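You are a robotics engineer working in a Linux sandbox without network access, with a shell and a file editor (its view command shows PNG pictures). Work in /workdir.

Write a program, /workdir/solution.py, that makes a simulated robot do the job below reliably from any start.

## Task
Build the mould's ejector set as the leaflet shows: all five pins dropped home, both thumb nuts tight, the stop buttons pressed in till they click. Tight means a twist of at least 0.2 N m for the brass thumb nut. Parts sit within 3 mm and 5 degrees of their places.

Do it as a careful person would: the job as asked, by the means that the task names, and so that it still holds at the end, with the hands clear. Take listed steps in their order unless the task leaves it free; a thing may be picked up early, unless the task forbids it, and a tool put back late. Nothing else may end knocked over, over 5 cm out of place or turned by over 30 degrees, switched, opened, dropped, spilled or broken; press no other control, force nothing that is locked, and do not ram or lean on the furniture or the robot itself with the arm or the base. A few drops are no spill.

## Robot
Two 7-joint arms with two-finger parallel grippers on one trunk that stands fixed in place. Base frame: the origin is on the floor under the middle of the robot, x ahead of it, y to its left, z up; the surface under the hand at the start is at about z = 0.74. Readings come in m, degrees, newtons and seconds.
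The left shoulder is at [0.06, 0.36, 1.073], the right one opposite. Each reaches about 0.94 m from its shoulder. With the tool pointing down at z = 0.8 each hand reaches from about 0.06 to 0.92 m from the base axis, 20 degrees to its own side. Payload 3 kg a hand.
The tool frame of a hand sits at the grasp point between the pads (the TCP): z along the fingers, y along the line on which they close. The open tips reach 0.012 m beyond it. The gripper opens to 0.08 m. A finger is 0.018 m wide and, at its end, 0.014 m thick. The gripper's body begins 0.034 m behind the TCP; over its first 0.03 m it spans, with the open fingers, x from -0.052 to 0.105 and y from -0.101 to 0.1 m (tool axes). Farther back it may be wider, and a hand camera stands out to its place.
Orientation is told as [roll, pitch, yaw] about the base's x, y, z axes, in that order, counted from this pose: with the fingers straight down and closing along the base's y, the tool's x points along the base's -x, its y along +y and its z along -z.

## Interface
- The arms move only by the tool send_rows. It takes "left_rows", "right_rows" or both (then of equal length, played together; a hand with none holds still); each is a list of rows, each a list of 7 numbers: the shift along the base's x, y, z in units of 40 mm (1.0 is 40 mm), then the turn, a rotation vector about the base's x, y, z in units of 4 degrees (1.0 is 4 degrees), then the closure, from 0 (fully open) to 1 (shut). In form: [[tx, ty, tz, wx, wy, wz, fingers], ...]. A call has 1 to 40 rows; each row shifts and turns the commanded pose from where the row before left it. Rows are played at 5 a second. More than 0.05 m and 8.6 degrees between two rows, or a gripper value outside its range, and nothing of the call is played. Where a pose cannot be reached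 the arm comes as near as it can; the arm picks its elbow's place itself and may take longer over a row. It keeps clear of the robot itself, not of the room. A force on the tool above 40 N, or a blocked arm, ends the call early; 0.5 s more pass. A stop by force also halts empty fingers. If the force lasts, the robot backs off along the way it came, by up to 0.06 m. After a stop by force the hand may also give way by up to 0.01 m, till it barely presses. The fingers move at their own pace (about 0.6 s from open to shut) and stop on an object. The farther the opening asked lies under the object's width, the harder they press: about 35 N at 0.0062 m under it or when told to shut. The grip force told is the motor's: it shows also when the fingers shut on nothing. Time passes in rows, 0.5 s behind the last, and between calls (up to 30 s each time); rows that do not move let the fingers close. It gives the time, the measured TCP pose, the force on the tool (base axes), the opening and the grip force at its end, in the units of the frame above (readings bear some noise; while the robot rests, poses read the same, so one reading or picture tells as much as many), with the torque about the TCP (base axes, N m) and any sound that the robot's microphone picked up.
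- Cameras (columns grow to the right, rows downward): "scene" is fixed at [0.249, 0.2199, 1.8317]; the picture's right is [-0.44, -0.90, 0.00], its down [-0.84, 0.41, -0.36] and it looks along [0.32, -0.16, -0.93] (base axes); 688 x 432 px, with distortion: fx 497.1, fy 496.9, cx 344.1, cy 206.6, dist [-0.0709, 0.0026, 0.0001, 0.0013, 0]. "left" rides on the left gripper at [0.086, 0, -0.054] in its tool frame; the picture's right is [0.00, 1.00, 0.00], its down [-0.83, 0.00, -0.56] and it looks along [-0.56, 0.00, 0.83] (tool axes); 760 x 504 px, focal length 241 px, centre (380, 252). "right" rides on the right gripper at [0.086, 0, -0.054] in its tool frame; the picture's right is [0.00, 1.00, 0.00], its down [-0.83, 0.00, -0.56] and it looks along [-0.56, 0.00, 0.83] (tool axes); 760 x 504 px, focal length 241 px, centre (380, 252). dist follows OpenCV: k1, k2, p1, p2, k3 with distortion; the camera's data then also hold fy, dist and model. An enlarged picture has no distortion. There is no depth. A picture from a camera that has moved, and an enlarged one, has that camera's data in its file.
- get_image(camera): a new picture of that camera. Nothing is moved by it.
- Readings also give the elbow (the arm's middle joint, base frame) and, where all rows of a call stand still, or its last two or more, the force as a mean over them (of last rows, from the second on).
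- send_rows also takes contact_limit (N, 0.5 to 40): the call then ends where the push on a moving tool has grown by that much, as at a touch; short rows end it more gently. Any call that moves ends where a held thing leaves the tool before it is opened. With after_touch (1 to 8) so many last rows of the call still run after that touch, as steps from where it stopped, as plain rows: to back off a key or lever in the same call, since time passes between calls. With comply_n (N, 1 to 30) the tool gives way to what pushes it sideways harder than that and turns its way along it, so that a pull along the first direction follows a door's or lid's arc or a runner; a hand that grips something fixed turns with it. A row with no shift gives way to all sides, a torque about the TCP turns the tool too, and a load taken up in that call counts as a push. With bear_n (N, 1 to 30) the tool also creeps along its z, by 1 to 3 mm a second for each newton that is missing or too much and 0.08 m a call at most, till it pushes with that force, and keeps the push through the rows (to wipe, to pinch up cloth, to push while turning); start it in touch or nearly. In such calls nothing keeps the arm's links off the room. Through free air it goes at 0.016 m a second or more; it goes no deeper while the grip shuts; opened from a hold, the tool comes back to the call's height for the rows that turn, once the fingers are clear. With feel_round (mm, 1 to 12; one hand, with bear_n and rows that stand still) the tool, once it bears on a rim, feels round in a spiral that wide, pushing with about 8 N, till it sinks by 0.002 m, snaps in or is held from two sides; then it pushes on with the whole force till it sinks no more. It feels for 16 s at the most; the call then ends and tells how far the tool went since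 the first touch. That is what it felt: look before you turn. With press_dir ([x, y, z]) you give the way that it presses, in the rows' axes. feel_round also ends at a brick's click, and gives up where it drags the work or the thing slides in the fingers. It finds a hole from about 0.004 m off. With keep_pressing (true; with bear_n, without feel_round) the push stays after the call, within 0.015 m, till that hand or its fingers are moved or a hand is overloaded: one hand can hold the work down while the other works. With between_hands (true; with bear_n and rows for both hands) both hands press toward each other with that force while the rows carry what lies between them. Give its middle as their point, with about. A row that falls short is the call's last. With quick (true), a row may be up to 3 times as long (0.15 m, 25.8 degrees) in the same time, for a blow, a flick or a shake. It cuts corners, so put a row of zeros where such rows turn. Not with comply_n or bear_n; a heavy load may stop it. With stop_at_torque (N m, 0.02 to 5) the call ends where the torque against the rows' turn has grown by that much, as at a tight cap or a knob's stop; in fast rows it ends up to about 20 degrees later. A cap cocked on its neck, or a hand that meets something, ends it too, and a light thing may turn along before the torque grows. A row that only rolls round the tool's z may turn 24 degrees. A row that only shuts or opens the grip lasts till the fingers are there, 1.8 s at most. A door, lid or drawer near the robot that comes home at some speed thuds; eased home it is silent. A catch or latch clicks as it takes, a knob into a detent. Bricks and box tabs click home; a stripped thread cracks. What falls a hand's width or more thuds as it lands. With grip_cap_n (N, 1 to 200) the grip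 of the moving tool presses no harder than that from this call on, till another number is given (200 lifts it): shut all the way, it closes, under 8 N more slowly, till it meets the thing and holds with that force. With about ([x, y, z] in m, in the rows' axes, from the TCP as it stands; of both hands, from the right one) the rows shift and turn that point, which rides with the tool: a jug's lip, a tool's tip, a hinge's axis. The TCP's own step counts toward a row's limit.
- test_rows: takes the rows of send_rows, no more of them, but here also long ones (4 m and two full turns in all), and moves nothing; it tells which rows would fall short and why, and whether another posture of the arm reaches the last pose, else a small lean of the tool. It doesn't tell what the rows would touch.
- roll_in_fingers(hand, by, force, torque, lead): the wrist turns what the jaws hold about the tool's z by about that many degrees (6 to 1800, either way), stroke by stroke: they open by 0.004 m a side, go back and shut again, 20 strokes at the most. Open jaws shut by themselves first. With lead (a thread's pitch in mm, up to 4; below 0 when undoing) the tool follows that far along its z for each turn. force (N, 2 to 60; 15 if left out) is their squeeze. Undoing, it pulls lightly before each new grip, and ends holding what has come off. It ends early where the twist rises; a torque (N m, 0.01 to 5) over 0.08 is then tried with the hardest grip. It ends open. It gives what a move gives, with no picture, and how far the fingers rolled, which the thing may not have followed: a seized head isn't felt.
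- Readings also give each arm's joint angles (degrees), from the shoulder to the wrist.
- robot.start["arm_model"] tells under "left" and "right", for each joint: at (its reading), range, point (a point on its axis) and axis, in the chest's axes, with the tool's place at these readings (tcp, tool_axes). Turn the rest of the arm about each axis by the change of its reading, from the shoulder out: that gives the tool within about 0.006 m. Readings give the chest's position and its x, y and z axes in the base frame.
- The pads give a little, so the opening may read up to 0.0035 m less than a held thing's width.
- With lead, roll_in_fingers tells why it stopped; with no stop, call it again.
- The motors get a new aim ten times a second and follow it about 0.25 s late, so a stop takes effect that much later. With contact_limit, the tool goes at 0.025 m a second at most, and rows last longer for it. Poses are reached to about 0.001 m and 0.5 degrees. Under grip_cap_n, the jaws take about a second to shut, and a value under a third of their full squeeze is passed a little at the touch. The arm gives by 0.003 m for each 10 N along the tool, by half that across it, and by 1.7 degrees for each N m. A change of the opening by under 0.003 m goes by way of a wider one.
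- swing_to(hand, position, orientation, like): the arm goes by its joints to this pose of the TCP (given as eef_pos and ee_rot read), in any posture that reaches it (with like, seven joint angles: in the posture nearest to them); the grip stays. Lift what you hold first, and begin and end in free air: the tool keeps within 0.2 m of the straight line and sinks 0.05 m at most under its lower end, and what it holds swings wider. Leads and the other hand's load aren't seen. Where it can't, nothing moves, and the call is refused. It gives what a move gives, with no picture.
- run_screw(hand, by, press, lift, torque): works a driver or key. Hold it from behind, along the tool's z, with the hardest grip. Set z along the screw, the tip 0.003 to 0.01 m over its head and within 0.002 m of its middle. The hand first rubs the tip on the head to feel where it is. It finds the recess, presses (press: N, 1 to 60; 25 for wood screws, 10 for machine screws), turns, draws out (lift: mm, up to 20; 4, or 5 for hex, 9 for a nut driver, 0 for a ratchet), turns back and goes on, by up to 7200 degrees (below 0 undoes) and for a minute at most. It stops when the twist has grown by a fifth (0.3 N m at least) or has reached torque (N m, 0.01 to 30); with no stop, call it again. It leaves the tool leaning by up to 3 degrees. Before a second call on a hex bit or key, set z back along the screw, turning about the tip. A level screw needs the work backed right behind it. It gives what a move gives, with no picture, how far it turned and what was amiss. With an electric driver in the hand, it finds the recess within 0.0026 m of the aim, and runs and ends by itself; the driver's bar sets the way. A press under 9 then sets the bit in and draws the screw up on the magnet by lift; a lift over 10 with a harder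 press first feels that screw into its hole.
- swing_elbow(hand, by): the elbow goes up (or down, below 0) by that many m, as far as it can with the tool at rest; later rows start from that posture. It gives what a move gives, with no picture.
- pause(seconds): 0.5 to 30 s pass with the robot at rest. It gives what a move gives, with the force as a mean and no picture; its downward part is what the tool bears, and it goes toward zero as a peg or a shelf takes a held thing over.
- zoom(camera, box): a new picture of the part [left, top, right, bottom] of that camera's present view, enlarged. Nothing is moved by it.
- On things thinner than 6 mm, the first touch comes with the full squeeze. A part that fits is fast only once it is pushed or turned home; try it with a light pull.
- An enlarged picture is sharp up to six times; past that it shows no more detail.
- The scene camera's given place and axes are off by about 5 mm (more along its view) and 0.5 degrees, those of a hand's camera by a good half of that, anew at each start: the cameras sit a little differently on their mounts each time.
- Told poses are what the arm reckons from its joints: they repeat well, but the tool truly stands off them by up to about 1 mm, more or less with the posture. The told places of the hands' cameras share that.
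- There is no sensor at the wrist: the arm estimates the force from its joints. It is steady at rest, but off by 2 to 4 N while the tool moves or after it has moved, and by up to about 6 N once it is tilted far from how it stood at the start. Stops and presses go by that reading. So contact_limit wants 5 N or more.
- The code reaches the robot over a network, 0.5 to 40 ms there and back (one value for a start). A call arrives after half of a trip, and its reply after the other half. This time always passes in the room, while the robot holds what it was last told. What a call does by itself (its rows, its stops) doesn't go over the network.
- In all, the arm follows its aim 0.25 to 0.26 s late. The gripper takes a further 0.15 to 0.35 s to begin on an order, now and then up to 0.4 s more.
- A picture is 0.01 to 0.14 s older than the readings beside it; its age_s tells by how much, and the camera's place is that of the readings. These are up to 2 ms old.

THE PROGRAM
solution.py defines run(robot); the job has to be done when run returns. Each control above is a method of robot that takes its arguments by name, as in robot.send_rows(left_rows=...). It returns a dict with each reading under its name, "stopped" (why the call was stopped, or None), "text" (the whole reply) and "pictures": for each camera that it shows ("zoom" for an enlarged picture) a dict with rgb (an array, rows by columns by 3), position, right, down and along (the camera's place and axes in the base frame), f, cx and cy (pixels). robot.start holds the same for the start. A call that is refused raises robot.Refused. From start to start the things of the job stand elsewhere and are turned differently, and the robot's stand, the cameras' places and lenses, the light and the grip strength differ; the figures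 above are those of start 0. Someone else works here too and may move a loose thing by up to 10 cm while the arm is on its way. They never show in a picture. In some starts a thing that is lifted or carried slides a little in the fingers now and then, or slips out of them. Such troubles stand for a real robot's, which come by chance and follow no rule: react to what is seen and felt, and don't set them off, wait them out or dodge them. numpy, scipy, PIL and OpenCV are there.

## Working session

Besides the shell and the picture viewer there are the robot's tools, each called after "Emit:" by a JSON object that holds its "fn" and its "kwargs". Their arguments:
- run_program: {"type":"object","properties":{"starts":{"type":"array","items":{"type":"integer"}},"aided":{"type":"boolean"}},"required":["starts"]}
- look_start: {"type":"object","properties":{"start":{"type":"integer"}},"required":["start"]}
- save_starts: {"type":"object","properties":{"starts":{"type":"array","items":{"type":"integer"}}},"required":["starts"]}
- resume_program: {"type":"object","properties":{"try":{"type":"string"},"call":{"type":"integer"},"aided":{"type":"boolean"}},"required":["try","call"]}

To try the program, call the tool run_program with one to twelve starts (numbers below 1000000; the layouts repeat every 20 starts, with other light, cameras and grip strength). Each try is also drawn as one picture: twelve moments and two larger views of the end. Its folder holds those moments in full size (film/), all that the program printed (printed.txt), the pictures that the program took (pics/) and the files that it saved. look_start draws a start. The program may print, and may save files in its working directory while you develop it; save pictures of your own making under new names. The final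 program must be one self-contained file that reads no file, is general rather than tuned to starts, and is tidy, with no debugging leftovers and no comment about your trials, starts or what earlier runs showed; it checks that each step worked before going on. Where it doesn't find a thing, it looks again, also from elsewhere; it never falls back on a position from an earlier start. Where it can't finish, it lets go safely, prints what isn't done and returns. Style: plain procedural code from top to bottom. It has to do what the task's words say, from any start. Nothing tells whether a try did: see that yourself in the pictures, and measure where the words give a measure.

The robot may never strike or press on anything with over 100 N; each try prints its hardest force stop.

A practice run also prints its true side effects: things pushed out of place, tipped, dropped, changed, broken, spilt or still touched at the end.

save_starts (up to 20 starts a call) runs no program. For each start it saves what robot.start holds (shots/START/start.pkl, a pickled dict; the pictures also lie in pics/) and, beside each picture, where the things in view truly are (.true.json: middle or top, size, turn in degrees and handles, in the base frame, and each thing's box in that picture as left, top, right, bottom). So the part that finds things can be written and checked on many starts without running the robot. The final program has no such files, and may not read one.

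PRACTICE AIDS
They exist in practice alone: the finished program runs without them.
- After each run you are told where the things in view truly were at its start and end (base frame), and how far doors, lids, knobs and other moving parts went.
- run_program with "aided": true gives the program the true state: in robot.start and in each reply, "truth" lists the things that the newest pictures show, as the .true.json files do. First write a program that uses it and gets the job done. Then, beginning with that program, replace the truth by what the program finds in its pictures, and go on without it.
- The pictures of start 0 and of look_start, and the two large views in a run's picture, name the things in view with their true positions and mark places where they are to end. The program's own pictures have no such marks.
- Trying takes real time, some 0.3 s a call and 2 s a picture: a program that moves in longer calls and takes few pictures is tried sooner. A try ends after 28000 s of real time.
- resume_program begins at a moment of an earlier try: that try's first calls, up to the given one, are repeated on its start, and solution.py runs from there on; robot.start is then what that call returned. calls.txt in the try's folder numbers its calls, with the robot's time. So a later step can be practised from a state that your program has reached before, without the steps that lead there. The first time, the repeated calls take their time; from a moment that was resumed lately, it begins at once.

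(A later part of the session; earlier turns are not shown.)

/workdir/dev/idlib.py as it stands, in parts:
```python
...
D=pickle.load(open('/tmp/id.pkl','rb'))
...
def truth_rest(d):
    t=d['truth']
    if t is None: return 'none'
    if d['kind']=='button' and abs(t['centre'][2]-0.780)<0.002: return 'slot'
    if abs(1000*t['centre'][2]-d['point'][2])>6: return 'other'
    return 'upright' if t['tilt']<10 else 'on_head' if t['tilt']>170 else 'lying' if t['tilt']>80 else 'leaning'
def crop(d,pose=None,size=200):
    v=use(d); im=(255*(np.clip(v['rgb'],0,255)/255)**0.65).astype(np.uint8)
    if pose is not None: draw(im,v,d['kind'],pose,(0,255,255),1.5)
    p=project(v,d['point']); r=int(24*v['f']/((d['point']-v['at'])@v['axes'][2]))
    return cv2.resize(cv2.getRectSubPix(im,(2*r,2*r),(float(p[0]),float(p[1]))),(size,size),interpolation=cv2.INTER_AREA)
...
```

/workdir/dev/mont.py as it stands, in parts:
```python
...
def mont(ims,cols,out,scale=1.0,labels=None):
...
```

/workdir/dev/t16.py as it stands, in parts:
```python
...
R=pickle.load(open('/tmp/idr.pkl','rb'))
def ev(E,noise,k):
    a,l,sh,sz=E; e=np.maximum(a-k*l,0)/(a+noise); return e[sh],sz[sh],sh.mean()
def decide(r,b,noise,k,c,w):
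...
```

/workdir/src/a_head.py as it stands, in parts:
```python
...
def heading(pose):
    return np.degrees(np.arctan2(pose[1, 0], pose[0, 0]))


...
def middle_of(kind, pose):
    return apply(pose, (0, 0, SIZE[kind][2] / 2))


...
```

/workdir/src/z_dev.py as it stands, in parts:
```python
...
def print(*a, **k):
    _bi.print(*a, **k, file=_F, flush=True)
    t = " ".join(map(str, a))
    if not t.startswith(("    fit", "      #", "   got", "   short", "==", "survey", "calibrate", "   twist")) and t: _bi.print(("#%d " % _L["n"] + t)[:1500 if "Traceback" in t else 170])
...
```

```bash
cd /workdir; sed -n 300,575p src/d_work.py; cat src/z_dev.py
```

```text
            held["grip"] = inverse(tool) @ seen


def holding_at(pose, rise):
    """The pose of the hand that has the held part this far over a pose."""
    return pose_of(world["held"]["hand"], frame(0, 0, rise) @ pose @ inverse(world["held"]["grip"]))


def lower(goal, high, low):
    """Lowers the held part from one height over a goal to another, feeling round for the way in where it is stopped."""
    held = world["held"]
    hand, start, end = held["hand"], holding_at(goal, high), holding_at(goal, low)[2]
    glide(hand, start)
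    settle(hand, start, held["grip"][:3, 3])
    for feels in range(3):
        if feels:
            stay(hand, 3, bear_n=8, feel_round=4, press_dir=[0, 0, -1])
        if pose_now(hand)[2] > end + held["slack"] or not feels:
            glide(hand, raised(pose_now(hand), end - 3 * (low < 10)), step=4, contact_limit=8)
        print("   short", round(pose_now(hand)[2] - end, 1), bool(world["reading"]["stopped"]), world["reading"][hand + "_contact_force"])
        if pose_now(hand)[2] < end + held["slack"]:
            return True
    return False


def let_go(hand, opening, top=TABLE):
    """Opens the fingers and raises them clear of what they held."""
    world["held"] = None
    set_opening(hand, opening)
    glide(hand, raised(pose_now(hand), max(pose_now(hand)[2] + 40, top + 25)), step=12)


def set_down(goals):
    """Stands the held part in one of these poses, on the table or in the pin block."""
    held = world["held"]
    hand, kind = held["hand"], held["kind"]
    goal = first_in_reach(hand, goals, inverse(held["grip"]), held["loose"], obstacles())
    high = clear_of_all(hand, holding_at(goal, 15))[2] - holding_at(goal, 0)[2]
    travel(hand, holding_at(goal, high))
    measure_grip()
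    lower(goal, high, 0)
    let_go(hand, held["loose"], summit(kind, goal))
    world["lost_at"] = middle_of(kind, goal)
    if upright(goal) or kind not in ROUND:  # else it may roll, and has to be looked for
        remember(kind, goal)


def put_back():
    """Returns a part that is still in the hand to where it came from, or at least down onto what is under it."""
    held = world["held"]
    try:
        set_down([held["pose"]] + twins(held["kind"], held["pose"]))
    except Mishap:
        if world["held"]:
            world["held"], world["lost_at"] = None, pose_now(held["hand"])[:3]
            glide(held["hand"], raised(pose_now(held["hand"]), TABLE), step=5, contact_limit=8)
            let_go(held["hand"], held["loose"])


def aim(hand, kind, place):
    """Measures the set from where the hand is; returns the seat at a place, or None if the set does not show there."""
    guide = HANDLING[kind]["guide"]
    goal, pose = seat(place), seat((0, 0, {"core": TABLE, "red": RED_TOP - 12, "green": RED_TOP}[guide]))
    close_up = apply(frame(*goal[:2, 3], pose[2, 3] + SIZE[guide][2], heading(goal)), corners((-45, -45, 0), (45, 45, 0)))
    seen, share = fit(look(hand, around(guide, pose, 8) if guide == "core" or kind == "green" else close_up), guide, pose, (4, 4, 1.2, 1.5, 0, 0))
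    return seen @ inverse(pose) @ goal if share > 0.35 else None


def locate_set(hand):
    """Looks for the core plate anew, in case it has been moved."""
    core = world["things"]["core"][0]
    view = look_down(hand, apply(core, (0, 0, 160)), CORE_TOP + 220, half=220)
    fits = [fit(view, "core", pose, (3, 3, 0, 2, 0, 0)) for pose in (hunt(view, "core", 0, TABLE) if view else [])]
    seen, share = max(fits + [(core, 0.5)], key=lambda option: option[1])
    world["things"]["core"] = [turned_like(seen, core)]


def insert(place):
    """Brings the held part over its seat and lowers it till it is in; returns the seat as measured."""
    held = world["held"]
    hand, kind, high = held["hand"], held["kind"], held["entry"] + 8
    lifted = frame(0, 0, held["drop"])
    turn = inverse(lifted @ seat(place)) @ first_in_reach(hand, twins(kind, lifted @ seat(place)), inverse(held["grip"]), held["loose"], obstacles())
    spot = holding_at(seat(place) @ turn, high + 4)
    spot[2] += max(place[2] + 80 - apply(tool_of(spot), CAMERA_AT)[2], 0)
    if kind not in ROUND:  # a long part would hide the set from right over it
        tool = tool_of(spot)
        outward = tool[:2, 3] - seat((0, 0, 0))[:2, 3] if kind == "rail" else (200, 0) - tool[:2, 3]
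        aside = (-55, 0, 0) if kind == "red" else (-30, (45 if kind == "rail" else 75) * np.sign(tool[:2, 1] @ outward), 0)
        spot = clear_of_all(hand, raised(pose_of(hand, tool @ frame(*aside)), spot[2] + 35))
    for _ in range(2):
        head_for(hand, spot)
        goal = aim(hand, kind, place)
        if goal is None:
            locate_set(hand)
            goal = seat(place)
        if abs(pose_now(hand) - holding_at(goal @ turn, high)).max() > 9:
            travel(hand, holding_at(goal @ turn, high + 4))
        measure_grip()
        if lower(goal @ turn, high, held["drop"]):
            return goal
        glide(hand, raised(pose_now(hand), holding_at(goal @ turn, high + 4)[2]), step=12)
    raise Mishap("the %s does not go in" % kind)


# ---------------------------------------------------------------- tightening, pressing and checking

def sweep(hand, point):
    """The lowest and highest yaw between which the open hand can turn freely over a point."""
    points, blocks, middle = hand_points(36), obstacles(), middle_yaw(hand, point)
    yaws = middle + np.arange(-132, 133, 12)
    free = [gaps(apply(tool_of([*point, yaw, 0, 0]), points), blocks).min() > 1 for yaw in yaws]
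    runs = [list(group) for is_free, group in itertools.groupby(zip(yaws, free), lambda pair: pair[1]) if is_free]
    if not runs:
        raise Trouble("there is no room to turn the nut")
    longest = max(runs, key=len)
    return longest[0][0], longest[-1][0]


def twist_rows(angle, step, closure):
    """Rows that turn the hand about its own axis; shut on a nut, it sinks with the thread."""
    count = int(np.ceil(abs(angle) / step + 1e-6))
    return [[0, 0, (angle / 360 if closure == 1 else 0) / 40 / count, 0, 0, angle / 4 / count, closure]] * count


def resisting_twist(hand):
    """Turns the nut on in small steps; returns the greatest twist that it bore, in N m."""
    readings = []
    for opening, steps in ((36, 4), (0, 12)):
        set_opening(hand, opening)
        for _ in range(steps):
            play(hand, twist_rows(-3, 1.6, world["closure"][hand]))
            readings.append(world["reading"][hand + "_ft_torque"][2])
    print("   twist", np.array(readings))
    return max(readings[4:]) - np.mean(readings[:4])


def tighten(hand, goal):
    """Runs the nut that the hand holds on its stud down, stroke by stroke, and turns it tight."""
    world["held"] = None
    low, high = sweep(hand, apply(goal, (0, 0, 22)))
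    turned, due = 0.0, False
    if abs(pose_now(hand)[4]) > 3:
        let_go(hand, 36)
        travel(hand, np.array([*apply(goal, (0, 0, 45)), high, 0, 0]))
    elif pose_now(hand)[3] > low + 20:
        turned = pose_now(hand)[3] - low
        play(hand, twist_rows(-turned, 12, 1), stop_at_torque=0.4)
    while turned < 2 * NUT_TURN:
        world["closure"][hand] = closure = 1 - 36 / 80
        play(hand, [[0] * 6 + [closure]] * 2 + twist_rows(high - pose_now(hand)[3], 23, closure))
        start = np.array([*apply(goal, (0, 0, 16 + max(NUT_TURN - turned, 0) / 360)), high, 0, 0])
        if abs(pose_now(hand) - start).max() > 1.2:
            glide(hand, start, step=8)
            settle(hand, start, within=0.6)
        tight = due and resisting_twist(hand) >= 0.2
        set_opening(hand, 0)
        if opening_now(hand) < 15:
            world["lost_at"] = goal[:3, 3]
            let_go(hand, 36)
            raise Mishap("the nut is not on its stud")
        left = pose_now(hand)[3] - low
        if tight:
            play(hand, twist_rows(-left, 8, 1))
            return
        play(hand, twist_rows(-(left if due else min(left, NUT_TURN + 25 - turned)), 23, 1), stop_at_torque=0.4)
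        turned += high - pose_now(hand)[3]
        due = turned > NUT_TURN
    raise Trouble("the nut does not come tight")


def clicked():
    return world["heard"][-1:] in (["snap"], ["click"])


def press(hand):
    """Presses on the button under the hand, harder and harder, till it clicks."""
    for force in (14, 22, 32):
        if not clicked():
            stay(hand, 8, bear_n=force)


def push_home(hand, kind, place):
    """Pushes a part down with the fingertips; astride the post, if it is a spring."""
    opening, top = 13 * (kind == "spring"), apply(seat(place), (0, 0, SIZE[kind][2] + 15))
    poses = [frame(*top, yaw) for yaw in range(0, 360, 10)]
    pose = pose_of(hand, first_in_reach(hand, poses, DOWN, opening, obstacles(also=[(kind, seat(place))])) @ DOWN)
    glide(hand, raised(pose_now(hand), top[2] + 70))
    set_opening(hand, opening)
    travel(hand, raised(pose, top[2] + 70))
    glide(hand, raised(pose, top[2] - 5), step=5, contact_limit=10)
    if kind == "button" and pose_now(hand)[2] < top[2] + 4:
        press(hand)
    glide(hand, raised(pose_now(hand), top[2] + 50), step=12)
    set_opening(hand, 40)


def sits_right(hand, kind, place):
    """Whether the hand's camera shows a part down in its place."""
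    goal = seat(place)
    view = look(hand, around(kind, goal, 15))
    if kind == "spring":
        fits = [fit_outline(view, kind, goal, outline, [0, 1, 2]) for outline in patches(view, kind)]
        print("   twist check", kind, [((seen - goal)[:3, 3], round(misfit, 2)) for seen, misfit in fits])
        return any(misfit < 0.8 and abs(seen - goal)[:3, 3].max() < 4 for seen, misfit in fits)
    seen, share = fit(view, kind, goal, (3, 3, 0, 0 if kind in ROUND else 1, 0, 0))
    print("   twist check", kind, (seen - goal)[:3, 3], round(share, 2), has_colour(view, kind, seen))
    return share > 0.35 and distance(seen[:, 3], goal[:, 3]) < 2.5 and has_colour(view, kind, seen)


def check(hand, kind, place):
    """Makes sure that a part is home, with a push if need be. A part that has got away is a mishap."""
    if (kind != "button" or clicked()) and sits_right(hand, kind, place):
        return
    print("CHECK FAILED", kind)
    if kind != "nut":
        push_home(hand, kind, place)
    known = loose(kind)
    view = look_down(hand, apply(seat(place), (0, 0, 100)), CORE_TOP + 190)
    for pose in examine(view, kind) if view else []:
        if not any(same_place(kind, pose, other) for other in known) and np.linalg.norm(middle_of(kind, pose) - middle_of(kind, seat(place))) > 6:
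            remember(kind, pose)
            raise Mishap("the %s is not in its place" % kind)


# ---------------------------------------------------------------- the job

def build(kind, place):
    """One step of the leaflet, tried again after each mishap."""
    for _ in range(12):
        try:
            if kind == "red" and any(shut_in(rail, STEPS[:-2]) for rail in loose("rail")):
                fetch("rail", None)
                continue
            if not fetch(kind, seat(place)):
                continue
            held, world["heard"] = world["held"], []
            goal = insert(place)
            if kind == "nut":
                tighten(held["hand"], goal)
            if kind == "button" and lean(tool_now(held["hand"])) < 5:
                press(held["hand"])
            let_go(held["hand"], held["loose"])
            check(held["hand"], kind, place)
            world["built"].append((kind, place))
            return
        except Mishap as mishap:
            print("Trying again:", mishap)
            if world["held"]:
                put_back()
    raise Trouble("the %s could not be put in" % kind)


def start(robot):
    world.clear()
    world.update(robot=robot, reading=robot.start, held=None, busy="right", built=[], balance={}, heard=[], failed=[],
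                 lost_at=np.array([540.0, 0.0, TABLE]), things={kind: [] for kind in SIZE},
                 racked={kind: list(slots) for kind, slots in RACK_SLOTS.items()},
                 closure={hand: 0.0 for hand in HANDS}, correction={hand: np.zeros(6) for hand in HANDS})


def run(robot):
    start(robot)
    try:
        survey()
        for hand in HANDS:
            calibrate(hand)
        if not loose("rack"):
            search("rack")
        for kind, place in STEPS:
            build(kind, place)
    except (Trouble, robot.Refused) as trouble:
        if world["held"]:
            put_back()
        print("Stopped: %s. Not built in: %s." % (trouble, ", ".join(step[0] for step in STEPS if step not in world["built"])))
    park(world["busy"])


# ================= development harness
import pickle as _pk, time as _time, traceback as _tb, copy as _copy
np.set_printoptions(precision=2, suppress=True, linewidth=170)
import builtins as _bi
_F = open("detail.txt", "w")
def print(*a, **k):
    _bi.print(*a, **k, file=_F, flush=True)
    t = " ".join(map(str, a))
    if not t.startswith(("    fit", "      #", "   got", "   short", "==", "survey", "calibrate", "   twist")) and t: _bi.print(("#%d " % _L["n"] + t)[:1500 if "Traceback" in t else 170])
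_L = {"n": 0, "log": [], "snap": {}}
class _Robot:
    def __init__(s, r): s.r = r; s.start = r.start; s.Refused = r.Refused
    def __getattr__(s, name):
        def call(**k):
            _L["n"] += 1
            t0 = _time.time()
            out = getattr(s.r, name)(**k)
            _L.setdefault("wall", []).append((_L["n"], name, t0, _time.time(), out.get("clock")))
            extra = [l for l in out["text"].split("\n") if not l.startswith(("left", "right", "chest", "clock")) and l.strip()]
            if name in ("send_rows", "roll_in_fingers") and extra and not (len(extra) == 1 and "contact_limit" in k and "as much as was asked" in extra[0]):
                print("      #%d" % _L["n"], name, " | ".join(extra)[:260])
            _L["log"].append(("call", _L["n"], name, {a: b for a, b in k.items() if "rows" not in a}, {a: b for a, b in out.items() if a not in ("pictures", "arm_model")}))
            return out
        return call
_develop = develop
def develop(hand, picture, tool, opening):
    v = _develop(hand, picture, tool, opening); v["n"] = _L["n"]
    _L["log"].append(("view", _L["n"], hand, {k: x for k, x in picture.items() if k != "rgb"}, tool, opening, world["correction"][hand].copy(), world["balance"][hand]))
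    return v
_fit = fit
def fit(view, kind, pose, spans, about=None):
    t = _time.process_time(); out, share = _fit(view, kind, pose, spans, about)
    A = frame(*pose[:3, 3]) if about is None else about
    D = inverse(A) @ out @ inverse(pose) @ A
    if kind != "hole" and not _L.get("quiet"):
        print("    fit #%d %s%s" % (view["n"], kind, "" if about is None else " held"), D[:3, 3], Rotation.from_matrix(D[:3, :3]).as_euler("xyz", degrees=True), "share %.2f" % share, out[:3, 3].round(1), "%.1fs" % (_time.process_time() - t))
    if not _L.get("quiet"): _L["log"].append(("fit", view["n"], kind, pose, spans, about, (), out, share))
    return out, share
_calibrate = calibrate
def calibrate(hand):
    s = _calibrate(hand); print("calibrate", hand, s.x, "rms %.2f" % np.sqrt((s.fun[6:] ** 2).mean()), len(s.fun[6:]) // 2); return s
_survey = survey
def survey(*a, **k):
    _survey(*a, **k); print("survey #%d" % _L["n"], {k: [(*p[:2, 3].round().astype(int).tolist(), round(heading(p))) for p in v] for k, v in world["things"].items() if v})
_build = build
def build(kind, place):
    _L["snap"][_L["n"]] = _copy.deepcopy({k: v for k, v in world.items() if k not in ("robot", "reading")})
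    print("== %s %s  #%d t=%.0f" % (kind, place, _L["n"], world["reading"]["clock"])); return _build(kind, place)
_take = take
def take(way):
    print("   got plan #%d" % _L["n"], way["kind"], way["hand"], "rest", rest_of(way["kind"], way["pose"]), middle_of(way["kind"], way["pose"]).round(), "cost %.0f" % way["cost"], "aside" if way["goals"] else "")
    _take(way); print("   got #%d" % _L["n"], way["hand"], pose_now(way["hand"]).round(1), "w %.1f" % opening_now(way["hand"]))
_refine = refine
def refine(view, kind, pose, reach):
    out = _refine(view, kind, pose, reach)
    if kind == "spring" or out is None: print("    fit #%d refine" % view["n"], kind, None if out is None else (out - pose)[:3, 3])
    return out
_examine = examine
def examine(view, kind):
    out = _examine(view, kind); print("    fit #%d examine" % view["n"], kind, [(rest_of(kind, p), middle_of(kind, p).round(), abs(p[2, :3]).max().round(3)) for p in out]); return out
_identify = identify
def identify(hand, kind, point):
    _L["quiet"] = True; out = _identify(hand, kind, point); _L["quiet"] = False
    _L["log"].append(("identify", _L["n"], kind, point, out, _copy.deepcopy({k: v for k, v in world.items() if k not in ("robot", "reading")})))
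    print("    fit #%d identify" % _L["n"], kind, point.round(), None if out is None else (rest_of(kind, out), middle_of(kind, out).round())); return out
_search = search
def search(kind):
    _L["snap"][_L["n"]] = _copy.deepcopy({k: v for k, v in world.items() if k not in ("robot", "reading")})
    print("   search #%d" % _L["n"], kind, world["lost_at"].round()); _search(kind); print("   found #%d" % _L["n"], [(rest_of(kind, p), middle_of(kind, p).round()) for p in loose(kind)])
_run = run
_RESUME = None
def run(robot):
    global start, survey, calibrate, STEPS
    if _RESUME:
        _start, _s, _c = start, survey, calibrate
        def start(r):
            _start(r); world.update(_pk.loads(_RESUME[1])); _L["n"] = _RESUME[0]
        def survey(*a, **k):
            globals()["survey"] = _s
        def calibrate(h): pass
        STEPS = [s for s in STEPS if s not in _pk.loads(_RESUME[1])["built"]]
    try:
        _run(_Robot(robot))
    except Exception:
        print(_tb.format_exc())
    finally:
        _pk.dump(_L, open("log.pkl", "wb"))
    print("calls", _L["n"], "cpu %.0f" % _time.process_time(), "built", len(world["built"]))
    print(("." * 99 + "\n") * 0, end="")
```

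```bash
cd /workdir; cat dev/idlib.py dev/mkid.py dev/t15.py dev/t16.py dev/x_btn.py dev/x_slip.py dev/xs.py dev/mk.py; ls -la /tmp/id*.pkl; ls runs
```

```text
import sys; sys.path.insert(0,'/workdir/dev')
from t3 import *
import copy,collections
D=pickle.load(open('/tmp/id.pkl','rb'))
def use(d):
    world.update(copy.deepcopy(d['world'])); v=dict(d['view']); v['rgb']=v['rgb'].astype(np.float32); v['free']=v['free'].astype(np.float32); return v
def truth_rest(d):
    t=d['truth']
    if t is None: return 'none'
    if d['kind']=='button' and abs(t['centre'][2]-0.780)<0.002: return 'slot'
    if abs(1000*t['centre'][2]-d['point'][2])>6: return 'other'
    return 'upright' if t['tilt']<10 else 'on_head' if t['tilt']>170 else 'lying' if t['tilt']>80 else 'leaning'
def crop(d,pose=None,size=200):
    v=use(d); im=(255*(np.clip(v['rgb'],0,255)/255)**0.65).astype(np.uint8)
    if pose is not None: draw(im,v,d['kind'],pose,(0,255,255),1.5)
    p=project(v,d['point']); r=int(24*v['f']/((d['point']-v['at'])@v['axes'][2]))
    return cv2.resize(cv2.getRectSubPix(im,(2*r,2*r),(float(p[0]),float(p[1]))),(size,size),interpolation=cv2.INTER_AREA)
if __name__=='__main__':
    C=collections.Counter((d['kind'],truth_rest(d),'none' if d['out'] is None else rest_of(d['kind'],d['out'])) for d in D)
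    for k in sorted(C): print(k,C[k])
    bad=[(i,d) for i,d in enumerate(D) if truth_rest(d) not in('slot',) and truth_rest(d)!=('none' if d['out'] is None else rest_of(d['kind'],d['out']))]
    seen=set(); B=[]
    for i,d in bad:
        k=(d['run'],tuple(np.round(d['point']/25)))
        if k not in seen: seen.add(k); B.append((i,d))
    B=B[:56]
    mont([crop(d,d['out'],190) for i,d in B],8,'/workdir/pics/m.png',1.0,['%d %s>%s'%(i,truth_rest(d)[:4],'none' if d['out'] is None else rest_of(d['kind'],d['out'])[:4]) for i,d in B])
"""collects the identify zooms with their truth"""
import sys; sys.path.insert(0,'/workdir/dev')
from t3 import *
import copy,os
D=[]
for run in sorted(r for g in sys.argv[1:] for r in glob.glob('/workdir/runs/'+g)):
    run=run.split('/')[-1]; L=load(run)
    for e in L['log']:
        if e[0]=='identify':
            _,n,kind,point,out,w=e; world.update(copy.deepcopy(w)); v=getview(run,L,n)
            T=[t for c in L['log'] if c[0]=='call' and c[1]==n for t in c[4].get('truth',[]) if NAME[kind] in t['name']]
            q=project(v,point); T=[t for t in T if np.linalg.norm(project(v,1000*np.array(t['centre']))-q)<14*v['f']/np.linalg.norm(point-v['at'])]
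            v['rgb']=v['rgb'].astype(np.float16); v['free']=v['free'].astype(np.uint8); v['raw']={k:x for k,x in v['raw'].items() if k!='rgb'}
            D.append(dict(run=run,n=n,kind=kind,point=point,out=out,world=w,view=v,truth=T[0] if T else None))
pickle.dump(D,open('/tmp/id.pkl','wb')); print(len(D))
from idlib import *
from multiprocessing import Pool
cv2.setNumThreads(1)
def evidence(view,kind,pose,blur=0.3):
    points, ways = edges(kind, pose, view["at"])
    pixels = project(view, apply(pose, points))
    along = project(view, apply(pose, points + ways)) - pixels
    size=np.linalg.norm(along, axis=1, keepdims=True) + 1e-9; along /= size
    per_mm=view['f']/np.linalg.norm(pose[:3,3]-view['at'])
    gradients = slopes(view["rgb"], blur*per_mm)
    across, lengthwise = (steepness(gradients, pixels[None], way)[0]/(1e-6+sample(gradients[2],pixels[None])[0]) for way in (along[:, ::-1] * (1, -1), along))
    shown=(sample(view['free'],pixels[None])[0]>.99)&unhidden(view['at'],apply(pose,points),obstacles(but=[(kind,p) for p in loose(kind)]))
    return across,lengthwise,shown,size[:,0]/per_mm
def one(i):
    d=D[i]; view=use(d); kind=d['kind']; point=d['point']; out={}; t0=time.time()
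    for rest in ("upright","on_head","lying","leaning"):
        turns = rest in ("lying", "leaning"); L=[]
        for g in [g for g in hunt(view,kind,rest,point[2]-8,0.6,view['at']-point) if distance(middle_of(kind,g),point)<15][:2]:
            p,sh=fit(view,kind,g,(1.5,1.5,0,6*turns,0,0))
            L.append((p,sh,{b:evidence(view,kind,p,b) for b in (0.2,0.35)}))
        out[rest]=L
    return out,time.time()-t0
if __name__=='__main__':
    with Pool(2) as P: R=P.map(one,range(len(D)))
    print(np.percentile([r[1] for r in R],[50,100]))
    pickle.dump([r[0] for r in R],open('/tmp/idr.pkl','wb'))
from idlib import *
R=pickle.load(open('/tmp/idr.pkl','rb'))
def ev(E,noise,k):
    a,l,sh,sz=E; e=np.maximum(a-k*l,0)/(a+noise); return e[sh],sz[sh],sh.mean()
def decide(r,b,noise,k,c,w):
    best=(-1e9,'none',0,None)
    for rest,L in r.items():
        for p,sh,E in L:
            e,sz,vis=ev(E[b],noise,k)
            if len(e)<20 or sh==0: continue
            W=sz if w else np.ones_like(sz)
            s=((e-c)*W).sum()
            if s>best[0]: best=(s,rest,(e*W).sum()/W.sum(),p)
    return best
if __name__=='__main__':
  for par in itertools.product((0.2,0.35),(0.03,0.1),(1,2),(0.2,0.35),(1,)):
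    wrong=[];pos={k:[] for k in HEADED};neg={k:[] for k in HEADED}
    for i,(d,r) in enumerate(zip(D,R)):
        t=truth_rest(d); s,rest,m,p=decide(r,*par)
        if t in('slot','other') or (t=='none' and d['kind']=='nut' and d['out'] is not None and rest_of('nut',d['out'])=='upright'): continue
        if t=='none': neg[d['kind']].append(m)
        else:
            pos[d['kind']].append(m)
            if rest!=t: wrong.append('%d:%s>%s'%(i,t[:4],rest[:4]))
    print(par,[(k,np.sort(pos[k])[:3],np.sort(neg[k])[-3:]) for k in HEADED],len(wrong),wrong[:8])

# ---- experiment: buttons and nuts are let fall again and again, found and taken
def _truth(R, hand, kind):
    return [(t["centre"], t["yaw"], t["tilt"]) for t in R.get_image(camera=hand)["truth"] if kind in t["name"]]
def run(robot):
    R = _Robot(robot); start(R)
    try:
        survey()
        for hand in HANDS: calibrate(hand)
        rng = np.random.default_rng(int(abs(world["things"]["core"][0][0, 3]) * 100) + 5)
        core = world["things"]["core"][0][:3, 3]
        world["built"] = []
        for kind in ("button", "nut"):
            place = [p for k, p in STEPS if k == kind][0]
            other = max(loose(kind), key=lambda p: distance(p[:, 3], core))
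            drops = 0
            for _ in range(9):
                try:
                    if len(loose(kind)) < 2: search(kind)
                    mine = [p for p in loose(kind) if not same_place(kind, p, other)]
                    if not mine: print("LOST", kind); break
                    if drops >= 3 and upright(mine[0]): break
                    pose = inspect(kind, mine[0], way_for(kind, mine[0], seat(place)))
                    way = way_for(kind, pose, seat(place))
                    if way is None: print("NO WAY", kind, rest_of(kind, pose)); break
                    take(way); hand = way["hand"]
                    print("HELD", kind, rest_of(kind, pose), "aside " + rest_of(kind, way["goals"][0]) if way["goals"] else "for seat", "w %.1f" % opening_now(hand))
                    if way["goals"]:
                        set_down(way["goals"]); continue
                    blocks = obstacles()
                    spots = open_ground("green", frame(*core), blocks); q = spots[int(rng.integers(len(spots)))]
                    for _ in range(50):
                        goal = np.array([*q, TABLE + rng.uniform(45, 70), middle_yaw(hand, q) + rng.uniform(-60, 60), rng.choice([0, 60]) if not upright(pose) else rng.uniform(45, 66), 0])
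                        if pose_cost(hand, tool_of(goal), hand_points(40), blocks) < 200: break
                    head_for(hand, goal); world["held"] = None; set_opening(hand, 45); world["lost_at"] = np.array([*q, TABLE]); drops += 1
                    glide(hand, raised(pose_now(hand), TABLE + 120))
                    if drops > 3: break
                except Mishap as m:
                    print("mishap", m)
                    if world["held"]: put_back()
    except Exception:
        print(_tb.format_exc())
    _pk.dump(_L, open("log.pkl", "wb"))

# ---- experiment: each part is let fall once on its way
_KINDS = __KINDS__
STEPS = [s for s in STEPS if s[0] in _KINDS]
_X = {"armed": None, "done": set(), "step": None}
_take2, _play, _build2, _check = take, play, build, check
def take(way):
    _take2(way)
    if _X["step"] not in _X["done"] and way["kind"] == _X["step"][0] and not way["goals"]:
        rng = _X.setdefault("rng", np.random.default_rng(int(abs(world["things"]["core"][0][0, 3]) * 100) + __SEED__))
        _X["done"].add(_X["step"]); _X["armed"] = int(rng.integers(1, 10))
def play(hand, rows, **options):
    if _X["armed"] is not None and world["held"]:
        if _X["armed"] >= len(rows) - 1 and pose_now(hand)[2] < 860:
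            _X["armed"] = 0
        k = min(_X["armed"], len(rows) - 1); _X["armed"] = None
        held, world["held"] = world["held"], None; before = tool_now(hand)[:3, 3]
        c = max(1 - (held["width"] + 16) / 80, 0)
        _play(hand, rows[:k] + [r[:6] + [c] for r in rows[k:k + 4]], **options); world["closure"][hand] = c
        world["lost_at"] = (tool_now(hand)[:3, 3] + before) / 2
        print("DROP", held["kind"], before.round(), tool_now(hand)[:3, 3].round())
        raise Mishap("dropped")
    return _play(hand, rows, **options)
def tighten(hand, goal): pass
def check(hand, kind, place):
    if kind != "nut": _check(hand, kind, place)
def build(kind, place):
    _X["step"] = (kind, place)
    if _X.get("skip") and kind != "rail": return
    try:
        _build2(kind, place)
    except Trouble as t:
        print("TROUBLE", t)
        if world["held"]: put_back()
        _X["skip"] = _X.get("skip") or kind in ("spring", "red", "green")
        STEPS.remove((kind, place)); STEPS.insert(0, None and 0 or ("leaflet", (0, 0, 0)))
"""xs.py SEED kinds...: appends the slip experiment to solution.py"""
import sys
s=open('/workdir/dev/x_slip.py').read().replace('__SEED__',sys.argv[1]).replace('__KINDS__',repr(tuple(sys.argv[2:])))
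open('/workdir/solution.py','a').write(s)
"""mk.py [final | RUN CALL]: writes solution.py from src/"""
import glob,sys,pickle
fs=sorted(glob.glob('/workdir/src/[a-y]_*.py'))
s=''.join(open(f).read() for f in fs)
if sys.argv[1:]!=['final']:
    z=open('/workdir/src/z_dev.py').read()
    if len(sys.argv)>2:
        L=pickle.load(open(f'/workdir/runs/{sys.argv[1]}/log.pkl','rb')); n=int(sys.argv[2])
        z=z.replace('_RESUME = None','_RESUME = (%d, %r)'%(n,pickle.dumps(L['snap'][n])))
    s+=z
open('/workdir/solution.py','w').write(s)
compile(s,'solution.py','exec')
-rw-r--r-- 1 agent agent 636403982 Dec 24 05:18 /tmp/id.pkl
-rw-r--r-- 1 agent agent   5803229 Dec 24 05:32 /tmp/idr.pkl
002_start0
003_start0
004_start0
005_start0
006_start0
007_start0
008_start0
009_start0
010_start0
011_start0
012_start0
013_start0
014_start0
015_start0
016_start0
017_start0
017_start1
017_start2
017_start3
017_start4
017_start5
017_start6
017_start7
017_start8
017_start9
018_start0
019_start1
019_start2
019_start3
020_start1
021_start10
021_start11
021_start12
021_start13
021_start14
021_start15
021_start4
021_start5
021_start6
021_start7
021_start8
021_start9
022_start11
022_start12
022_start9
023_start13
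023_start16
023_start17
023_start18
023_start4
023_start6
024_start22
024_start23
024_start24
024_start26
024_start27
024_start32
024_start33
024_start34
024_start36
024_start37
024_start38
024_start39
025_start22
025_start24
025_start27
025_start34
025_start39
026_start23
026_start33
026_start58
027_start19
027_start20
027_start21
027_start24
027_start25
027_start28
027_start29
027_start30
027_start31
027_start32
027_start33
027_start58
028_start0
028_start1
028_start2
028_start3
028_start4
028_start5
028_start6
028_start7
028_start8
028_start9
029_start10
029_start11
029_start12
029_start13
029_start14
029_start15
029_start16
029_start2
029_start5
029_start9
030_start35
030_start40
030_start41
030_start42
030_start43
030_start44
030_start45
030_start46
030_start47
030_start48
030_start49
030_start57
031_start0
031_start1
031_start10
031_start11
031_start2
031_start3
031_start4
031_start5
031_start6
031_start7
031_start8
031_start9
032_start0
032_start1
032_start10
032_start11
032_start2
032_start3
032_start4
032_start5
032_start6
032_start7
032_start8
032_start9
```

```bash
cd /workdir/dev; cat t3.py | head -60; cat > t17.py <<'E'
from t16 import *
par=(0.35,0.05,1,0.35,1)
P=[];N=[]
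for i,(d,r) in enumerate(zip(D,R)):
    t=truth_rest(d); s,rest,m,p=decide(r,*par)
    if t in('slot','other'): continue
    (N if t=='none' else P).append((m,i,rest,p,t))
P.sort(key=lambda x:x[0]); N.sort(key=lambda x:-x[0])
def uniq(L,n):
    seen=set(); out=[]
    for x in L:
        d=D[x[1]]; k=(d['run'],tuple(np.round(d['point']/25)))
        if k not in seen: seen.add(k); out.append(x)
    return out[:n]
B=uniq(P,16)+uniq(N,32)
mont([crop(D[i],p,190) for m,i,rest,p,t in B],8,'/workdir/pics/m.png',1.0,['%d %s %s>%s %.2f'%(i,D[i]['kind'][0],t[:2],rest[:2],m) for m,i,rest,p,t in B])
print(len(P),len(N))
E
OMP_NUM_THREADS=1 python3 t17.py
```

```text
"""refine on the old inspect / pre-grasp views, against the truth"""
import sys,time,collections; sys.path.insert(0,'/workdir/dev')
from show import *
NAME={'spring':'spring','nut':'nut','red':'red','green':'green','rail':'rail','pin':'ejector','sprue':'sprue','button':'button','core':'core'}
def truth_near(L,n,kind,p):
    T=[t for e in L['log'] if e[0]=='call' and e[1]==n for t in e[4].get('truth',[]) if NAME[kind] in t['name']]
    T.sort(key=lambda t:distance(1000*np.array(t['centre']),p)); return T[0] if T else None
def setworld(L,n):
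    k=max(k for k in L['snap'] if k<=n); import copy
    world.update(copy.deepcopy(L['snap'][k])); world.update(failed=[],upset=False,held=None)
if __name__=='__main__':
  kinds=sys.argv[1].split(',')
  for run in sorted(glob.glob('/workdir/runs/024_*')):
    run=run.split('/')[-1]; L=load(run)
    for e in L['log']:
        if e[0]=='fit' and e[2] in kinds and e[5] is None and e[4][2]==0 and e[1]>min(L['snap']):
            setworld(L,e[1]); v=getview(run,L,e[1]); kind=e[2]; t=truth_near(L,e[1],kind,e[3][:,3])
            if kind=='spring':
                middle=project(v,middle_of(kind,e[3])); o=sorted(patches(v,kind),key=lambda o:distance(o.mean(0),middle))
                if not o: print(run,e[1],'no patch'); continue
                p,m=fit_outline(v,kind,e[3],o[0],[0,1]); s=study(v,kind,o[0],obstacles(but=[(kind,q) for q in loose(kind)]))
                print(run,e[1],e[4][0],'misfit %.2f'%m,'err',p[:2,3]-1000*np.array(t['centre'][:2]),'old',e[7][:2,3]-1000*np.array(t['centre'][:2]),t['tilt'],None if s is None else (rest_of(kind,s),middle_of(kind,s)))
            else:
                p,sh=fit(v,kind,e[3],e[4]); print(run,e[1],kind,e[4][0],'share %.2f old %.2f'%(sh,e[8]),'err',p[:2,3]-1000*np.array(t['centre'][:2]),'old',e[7][:2,3]-1000*np.array(t['centre'][:2]))
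116 107
```

View /workdir/pics/m.png

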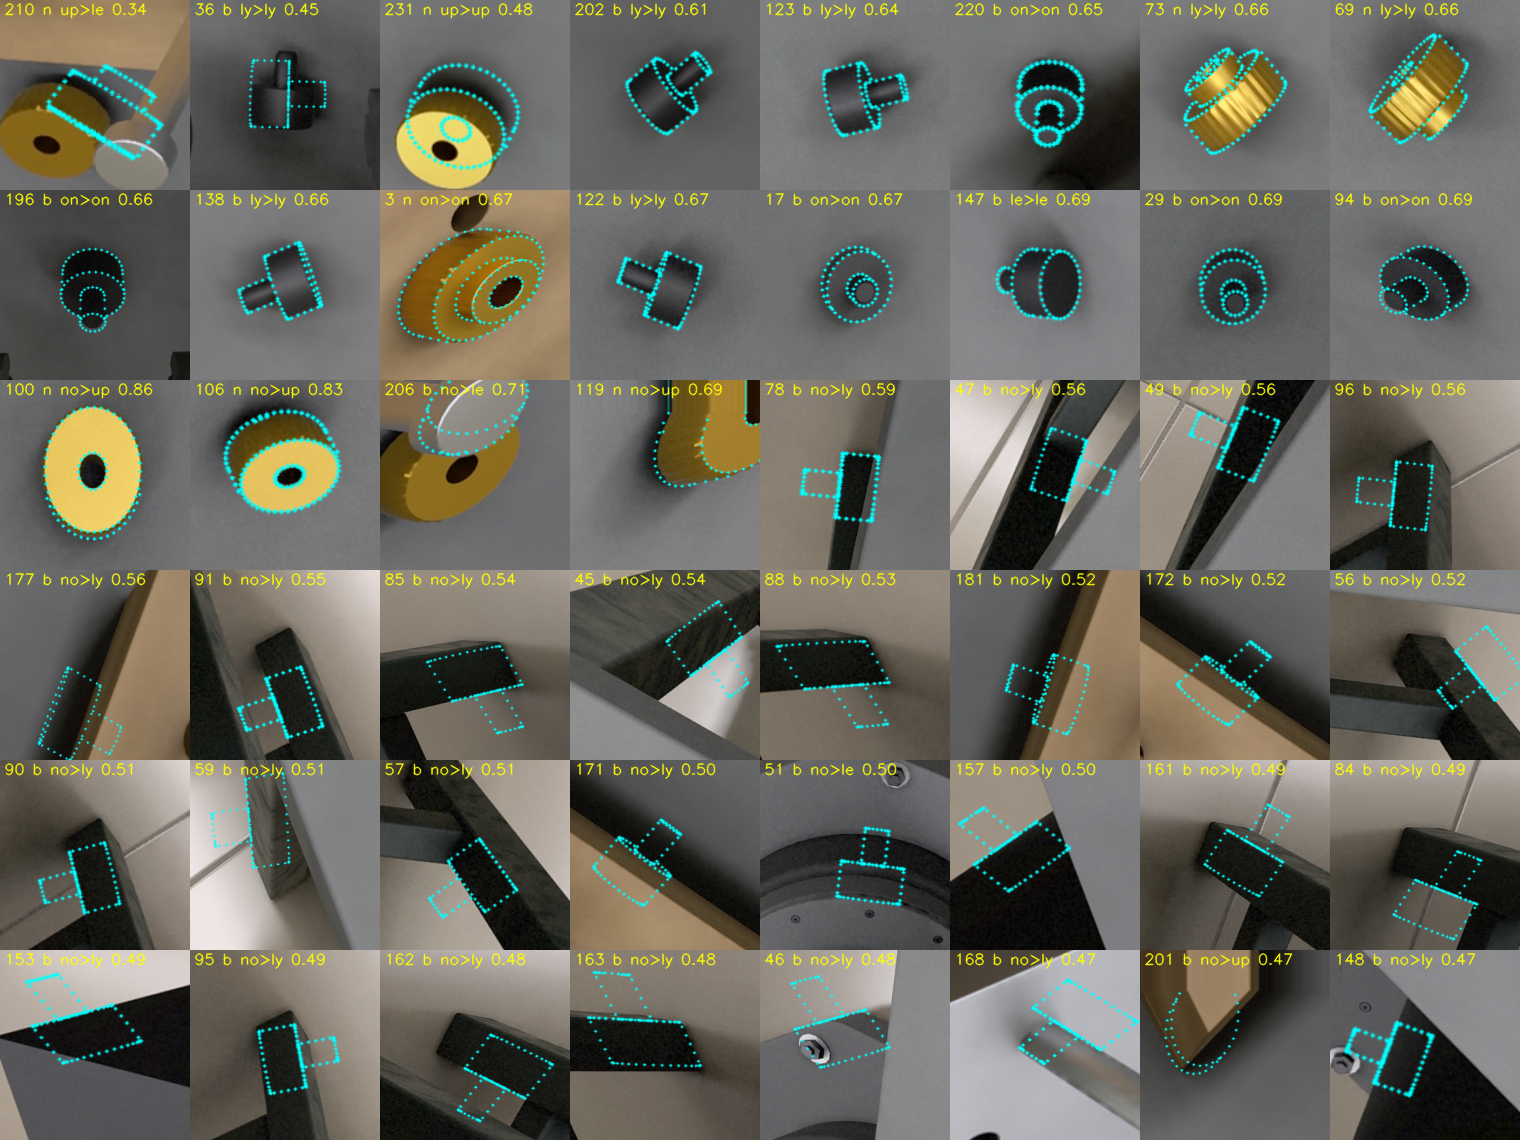

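```bash
cd /workdir/dev; cat > t18.py <<'E'
from t16 import *
par=(0.35,0.05,1,0.35,1)
for i in (36,231,210,119,206):
    d=D[i]; print(i,d['run'],d['n'],d['point'],d['truth'] and (d['truth']['centre'],d['truth']['tilt'],d['truth']['yaw']),d['view']['at'])
    for rest,L in R[i].items():
        for p,sh,E in L:
            e,sz,vis=ev(E[0.35],.05,1); print('   ',rest,middle_of(d['kind'],p),'%.0f sh %.2f m %.2f vis %.2f'%(heading(p),sh,(e*sz).sum()/max(sz.sum(),1e-6),vis))
for b in (0.2,0.35):
 for noise in (0.05,0.1):
  for q in (0.3,0.5):
    P=[];N=[]
    for i,(d,r) in enumerate(zip(D,R)):
        t=truth_rest(d); s,rest,m,p=decide(r,b,noise,1,0.35,1)
        if t in('slot','other') or p is None or i in (36,231,210): continue
        if t=='none' and d['kind']=='nut' and rest=='upright' and m>0.75: continue
        E,sh=[(E,sh) for pp,sh,E in r[rest] if pp is p][0]
        e,sz,vis=ev(E[b],noise,1)
        low=np.sort(e)[:int(q*len(e))].mean()
        (N if t=='none' else P).append((round(low,2),i,round(sh,2),round(vis,2)))
    P.sort();N.sort(); print(b,noise,q,'P',P[:5],'\n      N',N[-5:])
E
OMP_NUM_THREADS=1 python3 t18.py | sed 's/np.float[0-9]*//g'
```

```text
36 032_start11 52 [645.01 188.35 748.  ] ([0.646, 0.19, 0.748], 90, -71.0) [657.64 192.52 879.62]
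    upright [644.13 187.73 749.  ] 0 sh 0.61 m 0.42 vis 1.00
    upright [639.93 192.87 749.  ] 0 sh 0.41 m 0.30 vis 1.00
    on_head [643.97 188.35 749.  ] 180 sh 0.70 m 0.40 vis 1.00
    on_head [643.48 182.96 749.  ] 180 sh 0.57 m 0.36 vis 1.00
    lying [645.63 187.54 748.  ] 121 sh 0.66 m 0.45 vis 1.00
    lying [642.62 196.21 748.  ] -66 sh 0.52 m 0.43 vis 1.00
    leaning [647.05 189.34 746.7 ] -160 sh 0.69 m 0.43 vis 1.00
    leaning [644.88 184.53 746.7 ] 95 sh 0.58 m 0.38 vis 1.00
231 032_start9 224 [547.26  10.03 748.  ] ([0.544, 0.025, 0.747], 0, 4.0) [ 600.3  -239.06 1074.4 ]
    upright [545.74  16.68 747.5 ] 0 sh 0.45 m 0.48 vis 1.00
    upright [547.61  11.76 747.5 ] 0 sh 0.32 m 0.41 vis 1.00
    on_head [544.56  23.64 747.5 ] 180 sh 0.26 m 0.39 vis 1.00
    on_head [546.08  20.23 747.5 ] 180 sh 0.33 m 0.37 vis 1.00
    lying [546.52  16.91 752.5 ] -124 sh 0.41 m 0.40 vis 1.00
    lying [541.28  19.68 752.5 ] -162 sh 0.41 m 0.36 vis 1.00
    leaning [546.99  16.42 750.1 ] -84 sh 0.31 m 0.39 vis 1.00
    leaning [550.94  13.41 750.1 ] 146 sh 0.37 m 0.38 vis 1.00
210 032_start8 168 [ 683.44 -201.55  748.  ] ([0.696, -0.212, 0.747], 0, -160.0) [ 357.38  -73.9  1072.23]
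    upright [ 688.14 -207.5   747.5 ] 0 sh 0.33 m 0.32 vis 0.86
    upright [ 678.97 -202.49  747.5 ] 0 sh 0.40 m 0.29 vis 0.61
    on_head [ 682.7  -203.89  747.5 ] 180 sh 0.38 m 0.32 vis 0.73
    on_head [ 687.93 -206.97  747.5 ] 180 sh 0.33 m 0.33 vis 0.79
    leaning [ 684.73 -196.84  750.1 ] -33 sh 0.56 m 0.34 vis 0.63
119 032_start3 196 [ 514. -263.  748.] None [ 284.9  -468.86 1070.13]
    upright [ 515.5  -249.41  747.5 ] 0 sh 0.70 m 0.69 vis 0.49
    lying [ 517.67 -259.95  752.5 ] 163 sh 0.36 m 0.19 vis 0.88
    lying [ 513.5 -263.   752.5] 87 sh 0.38 m 0.22 vis 0.94
    leaning [ 514.77 -253.87  750.1 ] -149 sh 0.51 m 0.33 vis 0.70
    leaning [ 513.76 -263.68  750.1 ] 138 sh 0.19 m 0.23 vis 0.88
206 032_start8 128 [ 704.76 -204.    748.  ] None [ 449.88 -430.85 1073.1 ]
    upright [ 697.92 -215.43  749.  ] 0 sh 0.00 m 0.18 vis 0.48
    on_head [ 693.63 -213.33  749.  ] 180 sh 0.60 m 0.64 vis 0.23
    on_head [ 702.12 -212.43  749.  ] 180 sh 0.00 m 0.23 vis 0.25
    lying [ 698.06 -215.29  748.  ] -96 sh 0.43 m 0.32 vis 0.67
    lying [ 703.32 -211.23  748.  ] -163 sh 0.00 m 0.26 vis 0.46
    leaning [ 704.06 -208.11  746.7 ] -127 sh 0.60 m 0.44 vis 0.48
    leaning [ 690.94 -202.55  746.7 ] -173 sh 0.84 m 0.71 vis 0.36
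0.2 0.05 0.3 P [((0.09), 122, (0.81), (1.0)), ((0.09), 202, (0.85), (1.0)), ((0.11), 123, (0.84), (1.0)), ((0.12), 33, (0.67), (1.0)), ((0.13), 200, (0.77), (1.0))] 
      N [((0.09), 189, (0.59), (0.51)), ((0.09), 198, (0.53), (0.52)), ((0.17), 119, (0.7), (0.49)), ((0.2), 201, (0.5), (0.64)), ((0.42), 206, (0.84), (0.36))]
0.2 0.05 0.5 P [((0.28), 202, (0.85), (1.0)), ((0.31), 122, (0.81), (1.0)), ((0.31), 200, (0.77), (1.0)), ((0.32), 33, (0.67), (1.0)), ((0.32), 123, (0.84), (1.0))] 
      N [((0.26), 198, (0.53), (0.52)), ((0.27), 47, (0.78), (1.0)), ((0.3), 201, (0.5), (0.64)), ((0.39), 119, (0.7), (0.49)), ((0.53), 206, (0.84), (0.36))]
0.2 0.1 0.3 P [((0.07), 202, (0.85), (1.0)), ((0.08), 122, (0.81), (1.0)), ((0.1), 123, (0.84), (1.0)), ((0.1), 200, (0.77), (1.0)), ((0.11), 33, (0.67), (1.0))] 
      N [((0.07), 198, (0.53), (0.52)), ((0.14), 119, (0.7), (0.49)), ((0.15), 201, (0.5), (0.64)), ((0.33), 206, (0.84), (0.36)), ((0.44), 112, (0.75), (1.0))]
0.2 0.1 0.5 P [((0.24), 202, (0.85), (1.0)), ((0.27), 123, (0.84), (1.0)), ((0.27), 200, (0.77), (1.0)), ((0.28), 122, (0.81), (1.0)), ((0.29), 33, (0.67), (1.0))] 
      N [((0.23), 47, (0.78), (1.0)), ((0.23), 201, (0.5), (0.64)), ((0.33), 119, (0.7), (0.49)), ((0.44), 206, (0.84), (0.36)), ((0.59), 112, (0.75), (1.0))]
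0.35 0.05 0.3 P [((0.1), 202, (0.85), (1.0)), ((0.13), 122, (0.81), (1.0)), ((0.17), 33, (0.67), (1.0)), ((0.17), 123, (0.84), (1.0)), ((0.17), 222, (0.86), (1.0))] 
      N [((0.14), 55, (0.61), (1.0)), ((0.15), 177, (0.61), (0.76)), ((0.18), 201, (0.5), (0.64)), ((0.24), 119, (0.7), (0.49)), ((0.49), 206, (0.84), (0.36))]
0.35 0.05 0.5 P [((0.31), 202, (0.85), (1.0)), ((0.33), 122, (0.81), (1.0)), ((0.35), 123, (0.84), (1.0)), ((0.35), 200, (0.77), (1.0)), ((0.36), 33, (0.67), (1.0))] 
      N [((0.3), 198, (0.53), (0.52)), ((0.32), 177, (0.61), (0.76)), ((0.34), 51, (0.59), (1.0)), ((0.44), 119, (0.7), (0.49)), ((0.59), 206, (0.84), (0.36))]
0.35 0.1 0.3 P [((0.08), 202, (0.85), (1.0)), ((0.11), 122, (0.81), (1.0)), ((0.15), 33, (0.67), (1.0)), ((0.15), 123, (0.84), (1.0)), ((0.15), 200, (0.77), (1.0))] 
      N [((0.11), 51, (0.59), (1.0)), ((0.11), 55, (0.61), (1.0)), ((0.12), 177, (0.61), (0.76)), ((0.19), 119, (0.7), (0.49)), ((0.4), 206, (0.84), (0.36))]
0.35 0.1 0.5 P [((0.26), 202, (0.85), (1.0)), ((0.3), 122, (0.81), (1.0)), ((0.31), 123, (0.84), (1.0)), ((0.31), 200, (0.77), (1.0)), ((0.33), 33, (0.67), (1.0))] 
      N [((0.25), 177, (0.61), (0.76)), ((0.25), 198, (0.53), (0.52)), ((0.29), 51, (0.59), (1.0)), ((0.37), 119, (0.7), (0.49)), ((0.51), 206, (0.84), (0.36))]
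```

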